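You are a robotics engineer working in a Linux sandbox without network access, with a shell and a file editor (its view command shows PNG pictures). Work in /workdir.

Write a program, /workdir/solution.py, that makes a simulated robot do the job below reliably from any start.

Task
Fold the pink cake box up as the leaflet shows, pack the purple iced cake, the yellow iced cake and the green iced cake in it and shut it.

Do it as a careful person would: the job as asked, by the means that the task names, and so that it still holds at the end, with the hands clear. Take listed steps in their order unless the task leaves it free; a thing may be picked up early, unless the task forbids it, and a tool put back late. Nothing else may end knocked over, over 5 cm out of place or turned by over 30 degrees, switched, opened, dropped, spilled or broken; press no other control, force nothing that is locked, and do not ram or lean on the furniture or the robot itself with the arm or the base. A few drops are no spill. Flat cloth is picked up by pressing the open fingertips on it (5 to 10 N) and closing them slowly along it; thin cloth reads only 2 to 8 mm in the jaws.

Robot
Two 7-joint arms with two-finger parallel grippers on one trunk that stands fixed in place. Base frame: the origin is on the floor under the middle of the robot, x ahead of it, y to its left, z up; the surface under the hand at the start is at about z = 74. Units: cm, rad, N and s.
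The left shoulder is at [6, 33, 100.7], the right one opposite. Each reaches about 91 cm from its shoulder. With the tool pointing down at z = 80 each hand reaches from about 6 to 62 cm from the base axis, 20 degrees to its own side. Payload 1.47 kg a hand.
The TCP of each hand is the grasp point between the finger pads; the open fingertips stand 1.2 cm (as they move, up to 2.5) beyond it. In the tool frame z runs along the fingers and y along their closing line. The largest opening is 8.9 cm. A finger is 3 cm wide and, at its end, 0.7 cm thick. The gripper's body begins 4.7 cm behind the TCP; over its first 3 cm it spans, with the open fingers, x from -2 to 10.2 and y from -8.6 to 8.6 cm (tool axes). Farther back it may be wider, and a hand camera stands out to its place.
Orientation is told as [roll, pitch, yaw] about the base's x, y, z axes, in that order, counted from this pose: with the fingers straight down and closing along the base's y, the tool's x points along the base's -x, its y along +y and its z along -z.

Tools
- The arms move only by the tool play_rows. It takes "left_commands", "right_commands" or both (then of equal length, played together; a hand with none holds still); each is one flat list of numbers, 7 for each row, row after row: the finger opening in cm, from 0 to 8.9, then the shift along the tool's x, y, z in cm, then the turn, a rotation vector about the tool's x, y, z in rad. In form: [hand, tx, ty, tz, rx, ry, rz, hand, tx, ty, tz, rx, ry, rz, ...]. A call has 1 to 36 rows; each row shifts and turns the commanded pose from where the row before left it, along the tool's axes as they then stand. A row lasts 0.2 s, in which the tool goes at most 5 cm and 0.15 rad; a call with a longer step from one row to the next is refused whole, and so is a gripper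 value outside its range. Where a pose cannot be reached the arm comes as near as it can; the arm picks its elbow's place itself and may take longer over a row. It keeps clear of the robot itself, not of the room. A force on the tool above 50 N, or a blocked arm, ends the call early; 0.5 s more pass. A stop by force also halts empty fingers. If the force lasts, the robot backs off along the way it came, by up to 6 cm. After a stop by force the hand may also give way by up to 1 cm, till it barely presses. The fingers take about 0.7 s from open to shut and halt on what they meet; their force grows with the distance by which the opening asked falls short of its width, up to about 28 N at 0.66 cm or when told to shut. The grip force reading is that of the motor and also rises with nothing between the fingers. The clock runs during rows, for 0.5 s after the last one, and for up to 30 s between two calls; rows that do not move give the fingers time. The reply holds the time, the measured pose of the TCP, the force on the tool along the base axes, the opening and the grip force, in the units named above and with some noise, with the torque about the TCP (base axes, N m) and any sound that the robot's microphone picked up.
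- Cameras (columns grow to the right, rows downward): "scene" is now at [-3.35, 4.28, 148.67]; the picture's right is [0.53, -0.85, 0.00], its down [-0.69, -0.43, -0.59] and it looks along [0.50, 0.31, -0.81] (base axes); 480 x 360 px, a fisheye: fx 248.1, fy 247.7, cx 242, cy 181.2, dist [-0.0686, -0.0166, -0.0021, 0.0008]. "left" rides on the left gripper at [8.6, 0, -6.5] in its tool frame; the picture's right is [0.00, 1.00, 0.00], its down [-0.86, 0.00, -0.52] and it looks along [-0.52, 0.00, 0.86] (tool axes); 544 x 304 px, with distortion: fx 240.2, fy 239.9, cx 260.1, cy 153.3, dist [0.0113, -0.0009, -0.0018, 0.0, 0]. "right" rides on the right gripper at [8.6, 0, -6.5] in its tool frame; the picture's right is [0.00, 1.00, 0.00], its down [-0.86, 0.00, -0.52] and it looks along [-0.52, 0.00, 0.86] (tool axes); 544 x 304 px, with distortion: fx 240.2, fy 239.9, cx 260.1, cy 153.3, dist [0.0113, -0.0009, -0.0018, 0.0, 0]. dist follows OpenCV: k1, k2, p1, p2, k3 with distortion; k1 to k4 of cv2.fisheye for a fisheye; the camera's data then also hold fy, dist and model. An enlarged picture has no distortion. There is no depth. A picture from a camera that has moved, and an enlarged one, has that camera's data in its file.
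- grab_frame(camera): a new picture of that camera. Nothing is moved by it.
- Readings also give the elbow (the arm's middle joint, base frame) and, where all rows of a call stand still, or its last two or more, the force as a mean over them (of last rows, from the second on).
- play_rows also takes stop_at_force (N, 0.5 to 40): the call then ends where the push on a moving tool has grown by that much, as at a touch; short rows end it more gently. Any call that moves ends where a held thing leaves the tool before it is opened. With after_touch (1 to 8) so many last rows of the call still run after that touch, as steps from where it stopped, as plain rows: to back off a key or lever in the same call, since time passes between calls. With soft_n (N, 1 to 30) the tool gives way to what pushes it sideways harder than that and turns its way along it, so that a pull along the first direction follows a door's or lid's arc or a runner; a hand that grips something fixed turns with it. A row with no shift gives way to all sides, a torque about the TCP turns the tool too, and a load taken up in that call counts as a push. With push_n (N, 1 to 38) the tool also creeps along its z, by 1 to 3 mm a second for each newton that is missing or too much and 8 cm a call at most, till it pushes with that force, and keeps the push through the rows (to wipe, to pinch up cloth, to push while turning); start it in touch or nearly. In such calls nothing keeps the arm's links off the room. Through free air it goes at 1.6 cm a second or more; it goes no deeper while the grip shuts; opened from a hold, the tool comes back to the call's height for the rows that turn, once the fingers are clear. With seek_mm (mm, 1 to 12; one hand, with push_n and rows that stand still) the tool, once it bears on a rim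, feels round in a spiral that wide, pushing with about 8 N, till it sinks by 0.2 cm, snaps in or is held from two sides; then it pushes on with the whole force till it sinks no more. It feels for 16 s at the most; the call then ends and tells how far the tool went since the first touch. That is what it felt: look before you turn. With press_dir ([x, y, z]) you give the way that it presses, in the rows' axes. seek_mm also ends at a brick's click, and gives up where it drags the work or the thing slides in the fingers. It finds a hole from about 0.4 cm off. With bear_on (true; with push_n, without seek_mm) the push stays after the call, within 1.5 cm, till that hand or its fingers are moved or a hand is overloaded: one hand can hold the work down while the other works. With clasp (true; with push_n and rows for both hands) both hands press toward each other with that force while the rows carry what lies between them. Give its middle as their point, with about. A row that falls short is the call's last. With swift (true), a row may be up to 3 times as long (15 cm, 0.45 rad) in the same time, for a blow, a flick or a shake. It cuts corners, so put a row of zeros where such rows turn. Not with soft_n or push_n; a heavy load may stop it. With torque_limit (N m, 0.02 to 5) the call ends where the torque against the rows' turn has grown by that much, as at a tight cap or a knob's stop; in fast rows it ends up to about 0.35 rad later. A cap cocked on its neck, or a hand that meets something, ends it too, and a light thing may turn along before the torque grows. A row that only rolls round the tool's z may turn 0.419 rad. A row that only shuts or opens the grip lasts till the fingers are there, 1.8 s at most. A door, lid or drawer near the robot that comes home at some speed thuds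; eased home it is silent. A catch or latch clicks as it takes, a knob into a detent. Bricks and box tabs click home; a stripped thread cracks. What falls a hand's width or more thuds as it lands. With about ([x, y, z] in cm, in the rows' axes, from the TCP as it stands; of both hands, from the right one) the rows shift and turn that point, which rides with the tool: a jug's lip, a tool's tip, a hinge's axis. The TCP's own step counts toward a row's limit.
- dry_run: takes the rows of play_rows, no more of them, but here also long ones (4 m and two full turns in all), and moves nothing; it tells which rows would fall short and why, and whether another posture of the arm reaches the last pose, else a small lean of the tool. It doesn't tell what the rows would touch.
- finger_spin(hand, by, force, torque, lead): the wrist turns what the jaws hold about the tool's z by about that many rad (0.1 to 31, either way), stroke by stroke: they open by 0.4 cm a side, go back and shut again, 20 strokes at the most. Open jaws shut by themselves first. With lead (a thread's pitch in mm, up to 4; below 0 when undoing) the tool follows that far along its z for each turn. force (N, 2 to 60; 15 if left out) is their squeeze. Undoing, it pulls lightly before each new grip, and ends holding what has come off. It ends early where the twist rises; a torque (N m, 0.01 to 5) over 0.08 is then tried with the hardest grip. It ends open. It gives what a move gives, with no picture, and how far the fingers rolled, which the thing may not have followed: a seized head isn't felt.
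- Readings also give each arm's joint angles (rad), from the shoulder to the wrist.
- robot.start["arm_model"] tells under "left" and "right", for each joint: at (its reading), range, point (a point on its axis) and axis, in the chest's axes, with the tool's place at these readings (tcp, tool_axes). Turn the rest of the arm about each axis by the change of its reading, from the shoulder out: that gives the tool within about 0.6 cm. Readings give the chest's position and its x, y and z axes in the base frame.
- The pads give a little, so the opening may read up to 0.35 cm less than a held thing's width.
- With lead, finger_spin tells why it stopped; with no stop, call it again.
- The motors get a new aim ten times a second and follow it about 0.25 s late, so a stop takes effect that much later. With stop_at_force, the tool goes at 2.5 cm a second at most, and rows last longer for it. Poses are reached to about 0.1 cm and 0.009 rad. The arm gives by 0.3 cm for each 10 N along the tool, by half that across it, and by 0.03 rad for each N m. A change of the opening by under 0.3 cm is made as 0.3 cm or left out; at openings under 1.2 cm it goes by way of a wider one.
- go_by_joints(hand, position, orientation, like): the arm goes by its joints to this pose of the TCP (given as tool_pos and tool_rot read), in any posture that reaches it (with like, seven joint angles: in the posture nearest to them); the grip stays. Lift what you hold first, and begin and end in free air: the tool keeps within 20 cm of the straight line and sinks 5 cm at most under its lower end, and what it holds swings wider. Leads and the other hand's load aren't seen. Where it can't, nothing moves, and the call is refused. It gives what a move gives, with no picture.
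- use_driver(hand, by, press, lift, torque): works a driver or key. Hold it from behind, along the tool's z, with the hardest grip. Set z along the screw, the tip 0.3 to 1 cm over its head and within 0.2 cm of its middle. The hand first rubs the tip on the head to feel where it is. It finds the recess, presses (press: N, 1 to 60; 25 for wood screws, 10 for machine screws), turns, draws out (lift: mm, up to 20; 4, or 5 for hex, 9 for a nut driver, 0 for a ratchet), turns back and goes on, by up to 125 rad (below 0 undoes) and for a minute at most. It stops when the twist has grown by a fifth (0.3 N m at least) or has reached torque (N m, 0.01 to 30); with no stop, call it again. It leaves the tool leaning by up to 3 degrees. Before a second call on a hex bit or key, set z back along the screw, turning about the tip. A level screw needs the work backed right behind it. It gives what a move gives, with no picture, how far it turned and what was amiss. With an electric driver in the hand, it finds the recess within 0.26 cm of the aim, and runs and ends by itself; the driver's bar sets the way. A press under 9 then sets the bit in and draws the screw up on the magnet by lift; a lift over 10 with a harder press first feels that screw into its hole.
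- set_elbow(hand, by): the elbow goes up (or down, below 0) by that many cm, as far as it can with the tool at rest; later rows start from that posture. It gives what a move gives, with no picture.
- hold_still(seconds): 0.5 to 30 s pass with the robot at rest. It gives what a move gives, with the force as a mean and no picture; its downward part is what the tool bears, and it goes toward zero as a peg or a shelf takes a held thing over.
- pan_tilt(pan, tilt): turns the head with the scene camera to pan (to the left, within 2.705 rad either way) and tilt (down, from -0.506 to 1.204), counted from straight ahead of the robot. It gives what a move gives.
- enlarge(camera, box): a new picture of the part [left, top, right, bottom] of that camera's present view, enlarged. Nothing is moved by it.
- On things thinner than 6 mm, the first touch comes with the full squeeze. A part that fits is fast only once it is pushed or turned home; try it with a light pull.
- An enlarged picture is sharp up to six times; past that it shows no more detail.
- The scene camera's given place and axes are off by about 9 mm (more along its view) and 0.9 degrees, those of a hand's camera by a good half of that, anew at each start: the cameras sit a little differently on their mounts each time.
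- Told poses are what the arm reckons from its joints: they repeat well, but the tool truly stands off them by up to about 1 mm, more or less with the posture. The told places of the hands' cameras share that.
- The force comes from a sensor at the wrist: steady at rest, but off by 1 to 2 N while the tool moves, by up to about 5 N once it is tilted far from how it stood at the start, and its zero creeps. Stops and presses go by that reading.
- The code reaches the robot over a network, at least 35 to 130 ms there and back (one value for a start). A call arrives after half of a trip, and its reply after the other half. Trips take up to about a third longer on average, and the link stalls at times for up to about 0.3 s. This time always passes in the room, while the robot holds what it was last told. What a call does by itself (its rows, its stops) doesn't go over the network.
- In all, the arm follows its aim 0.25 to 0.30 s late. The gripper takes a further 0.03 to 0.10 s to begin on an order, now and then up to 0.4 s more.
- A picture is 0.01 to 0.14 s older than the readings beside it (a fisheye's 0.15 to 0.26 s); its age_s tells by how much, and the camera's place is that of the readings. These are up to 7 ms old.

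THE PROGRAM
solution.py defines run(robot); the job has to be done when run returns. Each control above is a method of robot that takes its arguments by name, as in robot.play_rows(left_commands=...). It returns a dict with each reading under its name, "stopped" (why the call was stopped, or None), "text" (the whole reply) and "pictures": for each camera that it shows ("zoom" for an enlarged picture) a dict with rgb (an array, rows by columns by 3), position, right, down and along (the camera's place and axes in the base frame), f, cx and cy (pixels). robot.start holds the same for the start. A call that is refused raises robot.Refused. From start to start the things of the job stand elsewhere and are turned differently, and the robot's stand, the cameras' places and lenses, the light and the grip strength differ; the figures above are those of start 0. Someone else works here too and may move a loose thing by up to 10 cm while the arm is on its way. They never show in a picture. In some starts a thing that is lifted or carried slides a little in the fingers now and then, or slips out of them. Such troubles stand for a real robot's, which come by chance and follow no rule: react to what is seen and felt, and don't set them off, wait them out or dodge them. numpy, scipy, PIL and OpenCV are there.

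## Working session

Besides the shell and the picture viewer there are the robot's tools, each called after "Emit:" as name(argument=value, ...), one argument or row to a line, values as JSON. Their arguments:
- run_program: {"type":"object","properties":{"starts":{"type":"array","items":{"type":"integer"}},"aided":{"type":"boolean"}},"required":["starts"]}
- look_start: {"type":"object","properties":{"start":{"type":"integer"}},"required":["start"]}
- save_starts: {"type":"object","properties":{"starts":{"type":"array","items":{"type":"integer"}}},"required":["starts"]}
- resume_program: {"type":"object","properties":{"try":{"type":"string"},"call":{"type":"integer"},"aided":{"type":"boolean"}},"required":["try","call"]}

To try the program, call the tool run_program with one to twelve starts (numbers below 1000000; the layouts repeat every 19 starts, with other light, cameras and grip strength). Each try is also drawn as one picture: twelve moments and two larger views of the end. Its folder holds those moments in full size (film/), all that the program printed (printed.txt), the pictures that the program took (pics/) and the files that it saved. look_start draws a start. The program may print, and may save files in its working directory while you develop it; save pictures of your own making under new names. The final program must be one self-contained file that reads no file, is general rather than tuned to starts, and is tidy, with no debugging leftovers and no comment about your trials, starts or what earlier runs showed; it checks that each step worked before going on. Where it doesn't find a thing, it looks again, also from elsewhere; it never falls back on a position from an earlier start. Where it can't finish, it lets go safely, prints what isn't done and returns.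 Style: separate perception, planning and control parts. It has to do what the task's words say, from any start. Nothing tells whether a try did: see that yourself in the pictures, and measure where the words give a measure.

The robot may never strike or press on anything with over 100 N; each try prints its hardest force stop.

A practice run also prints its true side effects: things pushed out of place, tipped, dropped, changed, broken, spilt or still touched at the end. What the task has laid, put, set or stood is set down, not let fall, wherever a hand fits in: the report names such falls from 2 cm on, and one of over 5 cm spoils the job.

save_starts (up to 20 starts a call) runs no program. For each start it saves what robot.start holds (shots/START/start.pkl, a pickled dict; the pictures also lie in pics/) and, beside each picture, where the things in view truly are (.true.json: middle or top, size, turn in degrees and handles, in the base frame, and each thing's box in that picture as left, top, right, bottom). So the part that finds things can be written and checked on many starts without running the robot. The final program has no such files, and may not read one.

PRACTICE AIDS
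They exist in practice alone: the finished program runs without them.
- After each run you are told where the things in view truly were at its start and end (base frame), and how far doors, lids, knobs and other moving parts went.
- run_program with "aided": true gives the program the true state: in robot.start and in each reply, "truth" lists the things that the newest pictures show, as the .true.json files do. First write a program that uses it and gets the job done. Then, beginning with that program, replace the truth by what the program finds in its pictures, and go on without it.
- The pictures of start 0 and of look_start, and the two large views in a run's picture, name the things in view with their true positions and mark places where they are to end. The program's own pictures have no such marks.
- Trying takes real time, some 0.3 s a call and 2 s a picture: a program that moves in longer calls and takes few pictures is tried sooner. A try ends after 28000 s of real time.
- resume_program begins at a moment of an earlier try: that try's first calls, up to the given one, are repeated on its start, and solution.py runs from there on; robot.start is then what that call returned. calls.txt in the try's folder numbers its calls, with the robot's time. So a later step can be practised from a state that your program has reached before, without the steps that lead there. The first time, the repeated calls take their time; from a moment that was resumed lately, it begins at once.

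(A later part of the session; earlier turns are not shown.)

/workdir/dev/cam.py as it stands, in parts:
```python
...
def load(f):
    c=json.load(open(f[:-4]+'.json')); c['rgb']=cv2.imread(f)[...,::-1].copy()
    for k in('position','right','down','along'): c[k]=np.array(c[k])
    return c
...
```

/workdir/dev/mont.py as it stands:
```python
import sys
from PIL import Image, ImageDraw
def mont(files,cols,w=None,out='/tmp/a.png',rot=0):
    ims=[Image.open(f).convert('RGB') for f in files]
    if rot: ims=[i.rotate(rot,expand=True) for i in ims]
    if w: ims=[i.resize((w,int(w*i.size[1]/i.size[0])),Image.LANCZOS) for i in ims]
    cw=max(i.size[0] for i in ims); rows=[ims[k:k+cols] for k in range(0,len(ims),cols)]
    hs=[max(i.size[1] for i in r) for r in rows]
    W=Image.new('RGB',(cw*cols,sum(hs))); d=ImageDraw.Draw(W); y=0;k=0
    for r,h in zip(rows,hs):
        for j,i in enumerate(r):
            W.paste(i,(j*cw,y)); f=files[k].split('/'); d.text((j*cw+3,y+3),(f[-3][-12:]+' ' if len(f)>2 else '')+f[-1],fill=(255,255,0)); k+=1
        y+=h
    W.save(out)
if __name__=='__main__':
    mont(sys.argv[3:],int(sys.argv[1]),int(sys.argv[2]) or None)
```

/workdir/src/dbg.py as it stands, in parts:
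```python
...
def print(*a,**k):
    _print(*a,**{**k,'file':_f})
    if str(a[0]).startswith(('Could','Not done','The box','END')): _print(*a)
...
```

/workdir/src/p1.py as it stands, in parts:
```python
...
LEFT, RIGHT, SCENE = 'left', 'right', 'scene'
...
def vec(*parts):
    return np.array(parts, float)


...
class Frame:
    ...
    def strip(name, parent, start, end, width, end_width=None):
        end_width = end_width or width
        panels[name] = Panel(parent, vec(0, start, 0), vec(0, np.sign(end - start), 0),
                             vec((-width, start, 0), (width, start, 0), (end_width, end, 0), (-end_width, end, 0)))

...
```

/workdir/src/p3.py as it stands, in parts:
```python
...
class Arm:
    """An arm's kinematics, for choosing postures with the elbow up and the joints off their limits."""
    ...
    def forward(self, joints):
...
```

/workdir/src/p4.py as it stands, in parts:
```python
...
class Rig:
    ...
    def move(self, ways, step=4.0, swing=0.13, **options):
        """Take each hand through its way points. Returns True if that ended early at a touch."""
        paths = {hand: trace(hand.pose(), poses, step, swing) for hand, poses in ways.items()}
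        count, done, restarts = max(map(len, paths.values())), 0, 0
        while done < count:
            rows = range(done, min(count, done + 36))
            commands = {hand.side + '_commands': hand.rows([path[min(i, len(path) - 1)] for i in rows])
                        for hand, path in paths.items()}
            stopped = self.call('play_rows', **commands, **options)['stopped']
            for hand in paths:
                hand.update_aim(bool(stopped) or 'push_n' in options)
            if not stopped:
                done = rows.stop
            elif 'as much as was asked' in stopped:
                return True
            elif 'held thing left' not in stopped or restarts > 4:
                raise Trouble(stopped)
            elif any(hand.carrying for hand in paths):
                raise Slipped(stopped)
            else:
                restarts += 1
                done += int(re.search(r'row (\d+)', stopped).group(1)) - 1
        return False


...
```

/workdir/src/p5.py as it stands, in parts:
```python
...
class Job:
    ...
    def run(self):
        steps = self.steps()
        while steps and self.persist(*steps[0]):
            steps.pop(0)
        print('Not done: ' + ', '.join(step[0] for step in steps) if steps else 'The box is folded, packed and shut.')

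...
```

```bash
cd /workdir; cat > dev/d.py <<'E'
import sys,re,glob
# d.py RUNPATTERN [first step [last step]] : only the lines that are not routine
a=int(sys.argv[2]) if len(sys.argv)>2 else 0; z=int(sys.argv[3]) if len(sys.argv)>3 else 99; full=len(sys.argv)>4
for f in sorted(glob.glob(f'/workdir/runs/{sys.argv[1]}/dbg.txt')):
    print('#####',f.split('/')[3]); step=0; head=None
    for l in open(f):
        l=l.rstrip(); m=re.match(r'STEP (\d+)',l)
        if m: step=int(m.group(1)); head=l.split(' real')[0]; continue
        if not a<=step<=z: continue
        s=l.strip(); n=[float(x) for x in re.findall(r'-?\d+\.?\d*',s.split('err')[-1])]
        if not full:
            if s.startswith('fit') and float(s.split('/')[0].split()[-1])>0.7 and ('err' not in s or (max(map(abs,n[:2]))<0.2 and abs(n[2])<1.2)): continue
            if s.startswith('crease') and 'None' not in s and abs(n[0]-n[1])<5: continue
            if s.startswith(('l [','table','hold','touch','Not done')) or s=='=': continue
            if s.startswith('=') and step not in (7,8,9,12,13,17): continue
            if s.startswith('SHORT') and step in(3,6,9,10,11,12,13): continue
            if s.startswith('share') and n[2]>0.7: continue
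            if s.startswith('cake') and 'err' in s and max(map(abs,n[:2]))<0.25 and abs(n[2])<4: continue
            if 'held thing left' in s and step in(1,9,14,15,16): continue
        if head: print(head); head=None
        print('  ',re.sub(r' +',' ',s.replace('; the commanded pose is now the measured one',''))[:200])
E
python3 dev/d.py '056*'
```

```text
##### 056_start1
STEP 0 [0 0s] find the blank and the cakes
   fit [3 2s] s 0.92/195 at [61.65 21.02 74. ] 95.7 err [1.55 1.82] -0.3
STEP 1 [38 57s] slide the blank into place
   share [56 88s] yellow 0.0 [ 8.39 3.12 -1.77] -45.0 0 [0.1, 0.1]
   Could not slide the blank into place: the yellow cake is not in the hand
   fit [134 176s] lrs 0.11/37 at [54.56 13.69 73.97] 53.7 err [-2.04 -0.61] -16.3
   fit [157 204s] lrs 0.16/59 at [53.66 12.22 73.97] 34.7 err [-1.54 -0.58] -14.3
   fit [180 234s] lrs 0.18/70 at [50.63 11.2 73.97] 7.2 err [-3.17 -0.8 ] -9.8
STEP 2 [263 339s] fold the near side
   fit [282 362s] rs 0.91/241 at [50.24 11.77 73.97] 0.7 err [-0.16 0.07] -1.3
   fit [298 397s] rs 0.86/172 at [50.29 11.84 73.97] 0.5 err [-0.11 0.04] -1.5
   crease near back ear -20.0 true -13.9
STEP 3 [298 397s] fold the far side
   fit [309 415s] lrs 0.86/295 at [50.38 11.83 73.97] 0.7 err [-0.12 0.13] -1.3
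STEP 4 [338 468s] fold the far back ear
   fit [350 492s] ls 0.85/165 at [50.52 11.88 73.97] 0.8 err [-0.08 0.08] -1.2
STEP 5 [350 492s] fold the near back ear
   fit [354 497s] ls 0.60/106 at [50.49 11.87 73.97] 0.8 err [-0.11 0.07] -1.2
   fit [361 514s] ls 0.90/188 at [50.56 11.89 73.97] 0.8 err [-0.04 0.09] -1.2
   crease near back ear 89.5 true 83.8
STEP 6 [361 514s] fold the far front ear
   Could not fold the far front ear: the right hand does not reach
   fit [385 546s] lrs 0.91/255 at [50.47 11.87 73.97] 0.8 err [-0.03 0.07] -1.2
   Could not fold the far front ear: the right hand does not reach
   END [394 562s] real 829
##### 056_start12
STEP 0 [0 0s] find the blank and the cakes
   fit [3 2s] s 1.00/210 at [43.79 19.38 74. ] -129.6 err [ 0.89 -0.22] -1.6
STEP 1 [38 56s] slide the blank into place
   STOP [106 148s] stopped in row 19 (right hand): the force on the tool passed its limit at 50 N (the readings are from after the stop)
   Could not slide the blank into place: stopped in row 19 (right hand): the force on the tool passed its limit at 50 N (the readings are from after the stop)
   fit [117 160s] lrs 0.13/54 at [42.18 20. 74.02] -125.7 err [2.48 4.8 ] -16.7
   fit [140 192s] lrs 0.17/69 at [37.85 10.83 74.02] -59.1 err [-1.05 -1.07] 19.9
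   fit [163 221s] lrs 0.59/232 at [37.51 9.67 74.02] -50.0 err [-0.09 -0.13] 2.0
   fit [184 250s] lrs 0.14/54 at [41.02 7.16 74.02] -2.3 err [ 0.32 -1.44] 19.7
STEP 5 [354 506s] fold the near back ear
   fit [358 513s] ls 0.64/103 at [41.24 7.78 74.02] -2.0 err [0.04 0.08] -0.0
STEP 7 [392 578s] fold the near front ear
   = RS=82 LS=80 RFE=88 LFE=88 RBE=84 LBE=85
STEP 8 [403 600s] raise the front wall
   = RS=82 LS=80 RFE=88 LFE=88 RBE=84 LBE=85 FW=42 WT=1 IW=1
STEP 9 [420 632s] roll the inner wall over the ears
   fit [434 659s] rs 0.81/141 at [40.95 7.76 74.02] -3.0 err [-0.25 0.06] -1.0
   [447 687s] heard: click, click
   = RS=90 LS=90 RFE=90 LFE=90 RBE=84 LBE=84 FW=89 WT=81 IW=98 BW=1
STEP 12 [523 818s] fold the flap
   Could not fold the flap: the edge slipped off the pad
   = RS=90 LS=90 RFE=90 LFE=90 RBE=84 LBE=84 FW=89 WT=81 IW=98 LW=91 RW=94 FL=64
STEP 13 [586 903s] raise the back wall
   = RS=90 LS=90 RFE=90 LFE=90 RBE=86 LBE=86 FW=89 WT=81 IW=98 BW=46 LID=6 LW=91 RW=94 FL=65
STEP 17 [689 1060s] shut the lid
   = RS=90 LS=89 RFE=90 LFE=90 RBE=89 LBE=89 FW=89 WT=81 IW=98 BW=87 LID=94 LW=91 RW=94 FL=85
   The box is folded, packed and shut.
   END [718 1113s] real 1521
##### 056_start15
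STEP 0 [0 0s] find the blank and the cakes
   fit [3 3s] s 0.94/193 at [57.9 18.48 74. ] -77.8 err [2.3 0.08] 1.2
STEP 1 [38 58s] slide the blank into place
   share [56 92s] green 0.0 [ 4.04 7.08 -1.8 ] -66.0 0 [0.0, 0.0]
   Could not slide the blank into place: the green cake is not in the hand
   Could not slide the blank into place: the right hand does not reach
   END [69 108s] real 151
##### 056_start16
STEP 0 [0 0s] find the blank and the cakes
   fit [3 2s] s 0.99/206 at [39.28 33.82 74. ] -111.6 err [-1.52 3.12] -0.6
STEP 1 [38 57s] slide the blank into place
   fit [112 155s] lrs 0.10/39 at [41.6 20.45 73.97] -55.4 err [ 1.4 -2.55] 30.6
   STOP [127 178s] stopped in row 14 (right hand): the force on the tool passed its limit at 50 N (the readings are from after the stop)
   Could not slide the blank into place: stopped in row 14 (right hand): the force on the tool passed its limit at 50 N (the readings are from after the stop)
   fit [138 190s] lrs 0.17/62 at [39.72 21.64 73.97] -79.2 err [-0.08 1.34] -15.2
   fit [161 222s] lrs 0.02/8 at [43.97 16.65 73.97] -5.5 err [3.67 2.55] 27.5
   fit [163 222s] lrs 0.95/379 at [40.31 13.9 73.97] -32.8 err [ 0.01 -0.2 ] 0.2
   cake [168 231s] green 1 [36.94 -5.96] -88 0.17 err [-0.06 -0.26] 3 0
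   fit [211 281s] lrs 0.58/227 at [44.58 16.3 73.97] -11.7 err [-0.02 -0.1 ] 1.3
STEP 2 [271 365s] fold the near side
   crease near back ear -22.0 true -16.4
STEP 5 [358 521s] fold the near back ear
   fit [362 527s] ls 0.61/106 at [45.73 17.1 73.97] -1.9 err [ 0.03 -0. ] 0.1
STEP 7 [395 594s] fold the near front ear
   = RS=83 LS=82 RFE=88 LFE=86 RBE=85 LBE=85
STEP 8 [406 618s] raise the front wall
   crease front wall 45.0 true 37.6
   = RS=83 LS=82 RFE=88 LFE=86 RBE=85 LBE=85 FW=38 WT=11 IW=1
STEP 9 [423 650s] roll the inner wall over the ears
   Could not roll the inner wall over the ears: the tabs did not click home
   Could not roll the inner wall over the ears: the right hand does not reach
   = RS=90 LS=88 RFE=88 LFE=86 RBE=85 LBE=85 FW=52 WT=57 IW=31
   END [473 736s] real 979
##### 056_start9
STEP 0 [0 0s] find the blank and the cakes
   fit [3 2s] s 1.00/163 at [46.46 22.14 74. ] -71.7 err [-0.04 2.24] 0.3
STEP 1 [38 55s] slide the blank into place
   share [56 85s] yellow 0.02 [ 6.64 3.09 -1.76] 92.0 0 [0.0, 0.1]
   Could not slide the blank into place: the yellow cake is not in the hand
   cake [72 100s] green 1 [ 35.01 -13.02] -87 0.13 err [-0.29 -0.02] 0 0
   fit [116 148s] lrs 0.09/38 at [44.05 3.98 73.96] -36.3 err [ 2.45 -4.72] 24.7
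   fit [139 178s] lrs 0.06/25 at [45.44 2.04 73.96] -0.6 err [2.84 1.14] 29.4
STEP 2 [222 277s] fold the near side
   crease near back ear -20.5 true -12.9
STEP 3 [258 337s] fold the far side
   fit [297 404s] ls 0.89/165 at [47.12 2.44 73.96] -3.2 err [-0.08 -0.06] -1.2
STEP 4 [297 404s] fold the far back ear
   fit [302 411s] ls 0.84/194 at [47.13 2.44 73.96] -3.2 err [-0.07 -0.06] -1.2
   fit [309 430s] ls 0.80/172 at [47.12 2.42 73.96] -3.2 err [-0.08 -0.08] -1.2
STEP 5 [309 430s] fold the near back ear
   fit [313 434s] ls 0.62/104 at [47.14 2.42 73.96] -3.3 err [-0.06 -0.08] -1.3
   fit [320 452s] ls 0.89/176 at [47.18 2.42 73.96] -3.3 err [-0.12 -0.08] -1.3
   crease near back ear 89.5 true 84.4
STEP 6 [320 452s] fold the far front ear
   fit [330 466s] lrs 0.91/250 at [47.14 2.41 73.96] -3.2 err [-0.06 -0.09] -1.2
STEP 7 [347 498s] fold the near front ear
   = RS=84 LS=80 RFE=86 LFE=87 RBE=85 LBE=84
STEP 8 [358 521s] raise the front wall
   = RS=84 LS=80 RFE=86 LFE=87 RBE=85 LBE=84 FW=42 WT=1 IW=1
STEP 9 [375 552s] roll the inner wall over the ears
   fit [389 577s] rs 0.89/147 at [47.06 2.4 73.96] -3.6 err [-0.24 -0.1 ] -0.6
   [401 601s] heard: click, click
   = RS=92 LS=89 RFE=90 LFE=90 RBE=85 LBE=84 FW=89 WT=81 IW=98 BW=1
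STEP 10 [403 606s] fold the near wing
   fit [414 619s] lrs 0.90/422 at [46.94 2.36 73.96] -4.1 err [-0.26 -0.04] -1.1
   ELBOW [423 635s] g 0 [-1.5, 35.39, 129.38] 50 [ 0.33 -0.44 0.03 2.83 -0.07 0.59 1.91]
   fit [426 636s] ls 0.91/330 at [47.01 2.38 73.96] -4.3 err [-0.19 -0.12] -1.3
STEP 11 [442 670s] fold the far wing
   fit [452 681s] lrs 0.87/232 at [47.09 2.41 73.96] -4.3 err [-0.11 -0.09] -1.3
   fit [462 694s] ls 0.94/316 at [47.14 2.52 73.96] -4.2 err [-0.16 -0.08] -1.2
STEP 12 [478 728s] fold the flap
   fit [488 739s] lrs 0.88/348 at [47.05 2.48 73.96] -3.8 err [-0.25 -0.12] -0.8
   = RS=92 LS=89 RFE=90 LFE=90 RBE=85 LBE=84 FW=89 WT=81 IW=98 LW=93 RW=93 FL=65
STEP 13 [514 778s] raise the back wall
   fit [526 792s] lrs 0.86/327 at [47.17 2.46 73.96] -4.4 err [-0.13 -0.04] -1.4
   = RS=91 LS=89 RFE=90 LFE=90 RBE=87 LBE=86 FW=89 WT=82 IW=97 BW=47 LID=6 LW=93 RW=93 FL=65
STEP 14 [539 835s] pack the purple cake
   fit [544 840s] rs 0.91/270 at [46.99 2.42 73.96] -4.1 err [-0.21 -0.08] -1.1
   cake [545 840s] purple 1 [54.76 43.47] -38 0.53 err [1.06 0.27] 20 0
   STOP [547 846s] stopped (left hand): the arm was blocked
   ELBOW [547 846s] g 0 [18.11, 35.7, 127.8] 50 [-0.24 0.25 0.04 2.09 -0.02 0.8 -2.42]
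   Could not pack the purple cake: stopped (left hand): the arm was blocked
   STOP [548 848s] stopped in row 7 (left hand): the arm was blocked
   ELBOW [548 848s] p 7 [16.8, 35.51, 128.29] 50 [-0.25 0.2 0.05 2.07 -0.01 0.87 -2.43]
   fit [553 853s] rs 0.91/268 at [46.99 2.44 73.96] -4.0 err [-0.21 -0.06] -1.0
   STOP [556 858s] stopped (left hand): the arm was blocked
   ELBOW [556 858s] g 0 [17.49, 35.38, 128.09] 50 [-0.2 0.23 -0. 2.1 0.01 0.81 -1.33]
   Could not pack the purple cake: stopped (left hand): the arm was blocked
   STOP [558 861s] stopped in row 3 (left hand): the arm was blocked
   END [558 861s] real 1203
```

```bash
cd /workdir; grep -n -A22 "^def drag" dev/steps.py | cut -c1-220 | head -50; grep -h "table" runs/056*/dbg.txt; sed -n '/^STEP 9/,$p' runs/056_start16/dbg.txt | cut -c1-150; grep "fit\|hold" runs/056_start16/dbg.txt | sed -n '18,60p' | cut -c1-90 | awk 'NR%2==0'
```

```text
16:def drag(b,to,yaw):
17-    b.frame('scene'); t=b.truth['pink cake box']; c=V(*t['centre'][:2],0); a=t['yaw']
18-    pts={L:V(-10.9,8.7,0),Rr:V(10.9,-9,0)}; z={}; y=-180-(yaw-a)/2
19-    for h in (L,Rr):
20-        p=c+Rz(a)@pts[h]; jump(b,h,p+V(0,0,8),hand(y),0); b.go(h,(p+V(0,0,1),)); b.go(h,(p-V(0,0,0.5),),v=0.3,stop_at_force=3); z[h]=b.tip(h)[0][2]-0.3
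21-    ways={h:[(c+(V(*to,0)-c)*k+Rz(a+(yaw-a)*k)@pts[h]+V(0,0,z[h]),hand(y+(yaw-a)*k)) for k in np.linspace(0,1,30)] for h in (L,Rr)}
22-    b.both(ways[L],ways[Rr]); b.show(L); b.show(Rr); print(z,b.r['left_joint angles'],b.r['right_joint angles'])
23-    b.both(*[[(b.tip(h)[0]+V(0,0,12),)] for h in (L,Rr)]); b.frame('scene'); print(b.ang())
24-def flap(b,h,H,u,Lp,yaw,final,N=13,name=None,first=55):
25-    H=V(*H,0); u=V(*u,0); Z=V(0,0,1); az=np.arctan2(u[1],u[0])/D; g=3.5
26-    R=hand(yaw,4,az); ax=R[:,1]*np.sign(R[:,1]@u); o=-ax*g/2
27-    def at(r,z): return H+u*r+Z*z+o
28-    def where(): 
29-        p=b.tip(h,1)[0]-o-H; return V(p@u,p[2])
30-    jump(b,h,at(Lp+0.7,8),R,g); b.go(h,(at(Lp+0.7,0.8),R,g))
31-    b.go(h,(at(Lp+0.7,-0.6),),v=0.2,stop_at_force=2); z0=where()[1]
32-    b.go(h,(at(Lp+0.7,z0-0.1),),(at(Lp-0.7,z0-0.1),),v=0.4); e=where()[0]
33-    ways=[(at(e-N/9,z0-0.1),)]
34-    for a in [np.arcsin(z/Lp)/D for z in (0.02,0.12,0.25,0.45,0.7,1.0)]+list(np.linspace(np.arcsin(1.4/Lp)/D,first,7)):
35-        T=min(a*0.35,4.5)
36-        ways.append((at(e+Lp*(cosd(a)-1)+(-N*cosd(a)-T*sind(a))/9,z0+Lp*sind(a)+(-N*sind(a)+T*cosd(a))/20),))
37-    b.go(h,*ways); b.snap(); print('lift',where(),b.F(h),b.ang(name))
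38-    b.go(h,(at(Lp*cosd(first)+0.5,Lp*sind(first)),),(at(Lp+0.6,Lp*0.5),),(at(Lp+0.6,0.5),),v=1); b.snap(); print('rel',b.ang(name))
    table [ 34.62  81.62 -15.89  59.11]
    table [ 34.34  81.34 -16.38  59.12]
    table [ 19.8   68.8  -21.47  54.28]
    table [ 19.54  68.79 -21.7   54.3 ]
    table [ 34.84  83.84 -15.21  49.29]
    table [ 34.59  83.84 -26.21  49.29]
    table [24.72 73.47  9.67 64.17]
    table [ 24.51  73.51 -11.34  64.16]
    table [ 24.7   74.45 -12.64  49.11]
    table [ 24.44  74.44 -26.15  49.35]
STEP 9 [423 650s] roll the inner wall over the ears real 882 cpu 65
    fit [437 676s] rs 0.80/132 at [45.69 17.07 73.97] -2.1 err [-0.01 -0.13] -0.1
    SHORT [453 708s] right [-0.16 -0.94 -7.44] 0.42 [1.262, 1.196, -1.154, 1.393, -1.595, -1.264, 3.063]
Could not roll the inner wall over the ears: the tabs did not click home
    SHORT [454 709s] right [-0.05  0.09 -3.41] 0.003 [1.265, 1.187, -1.159, 1.389, -1.602, -1.269, 3.072]
    SHORT [455 710s] right [ 0.03  1.77 -8.11] 0.011 [1.29, 1.197, -1.225, 1.401, -1.573, -1.318, 3.063]
    SHORT [456 712s] left [-0.59 -0.06 -1.46] 0.017 [0.003, 0.227, 0.03, 2.409, 1.007, 0.803, -0.838]
    fit [464 721s] lrs 0.98/123 at [48.2  19.44 73.97] 4.7 err [-0.   -0.06] 0.7
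    hold [470 731s] [-1.85 -1.75 29.8 ] [-0.61  0.04  0.  ]
Could not roll the inner wall over the ears: the right hand does not reach
    SHORT [472 735s] left [-0.59  0.   -1.49] 0.022 [-0.033, 0.25, 0.01, 2.379, 1.044, 0.787, -0.808]
   = RS=90 LS=88 RFE=88 LFE=86 RBE=85 LBE=85 FW=52 WT=57 IW=31
Not done: roll the inner wall over the ears, fold the near wing, fold the far wing, fold the flap, raise the back wall, pack the purple cake, pack the
END [473 736s] real 979
    fit [232 306s] lrs 0.96/389 at [45.32 16.66 73.97] -6.5 err [ 0.02 -0.14] -0.5
    fit [253 333s] lrs 0.96/387 at [45.52 16.8  73.97] -2.5 err [ 0.02 -0.1 ] -0.5
    fit [279 373s] lrs 0.96/381 at [45.56 16.88 73.97] -2.0 err [ 0.06 -0.02] -0.0
    fit [290 389s] rs 0.95/224 at [45.62 16.89 73.97] -2.0 err [ 0.12 -0.01] 0.0
    fit [317 443s] lrs 0.94/311 at [45.69 16.96 73.97] -2.0 err [ 0.09 -0.04] 1.0
    fit [328 458s] ls 0.92/247 at [45.68 17.06 73.97] -2.1 err [-0.02 -0.04] -0.1
    fit [351 502s] ls 0.88/191 at [45.71 17.05 73.97] -1.9 err [ 0.01 -0.05] 0.1
    fit [362 527s] ls 0.61/106 at [45.73 17.1  73.97] -1.9 err [ 0.03 -0.  ] 0.1
    fit [379 562s] lrs 0.95/251 at [45.65 17.02 73.97] -2.1 err [ 0.05 -0.08] -0.1
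    fit [388 574s] rs 0.86/160 at [45.67 16.97 73.97] -2.1 err [ 0.07 -0.13] -0.1
    fit [399 600s] rs 0.87/129 at [45.69 17.04 73.97] -2.1 err [ 0.09 -0.06] -0.1
    fit [411 625s] rs 0.93/204 at [45.65 17.03 73.97] -2.2 err [ 0.05 -0.07] 0.8
    fit [437 676s] rs 0.80/132 at [45.69 17.07 73.97] -2.1 err [-0.01 -0.13] -0.1
    hold [470 731s] [-1.85 -1.75 29.8 ] [-0.61  0.04  0.  ]
```

```bash
cd /workdir; ls runs/056_start9/film | tail -1; python3 dev/mont.py 2 640 runs/056_start9/film/11* runs/056_start16/film/11*; cat > /tmp/t8.py <<'E'
import sys,pickle; sys.path.insert(0,'/workdir/dev')
from logs import *
s=pickle.load(open('/workdir/shots/9/start.pkl','rb'))
a=Arm(s,LEFT)
for j in ([-0.24,0.25,0.04,2.09,-0.02,0.8,-2.42],[-0.2,0.23,0,2.1,0.01,0.81,-1.33]):
    t,r,p,ax=a.forward(vec(*j)); print(t,'x',r[:,0],'y',r[:,1],'z',r[:,2],p[3:])
E
python3 /tmp/t8.py
```

```text
11_861s.png
[54.97 43.1  84.89] x [-0.61 -0.79 -0.  ] y [-0.79  0.61  0.  ] z [ 0.  0. -1.] [[ 18.04  35.74 127.8 ]
 [ 47.48  41.56 109.56]
 [ 47.48  41.56 109.56]
 [ 54.96  43.03  99.87]]
[54.67 42.75 85.43] x [ 0.43 -0.9   0.01] y [-0.9  -0.43  0.  ] z [ 0.   -0.01 -1.  ] [[ 17.57  35.36 128.04]
 [ 47.15  41.35 110.09]
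 [ 47.15  41.35 110.09]
 [ 54.62  42.85 100.41]]
```

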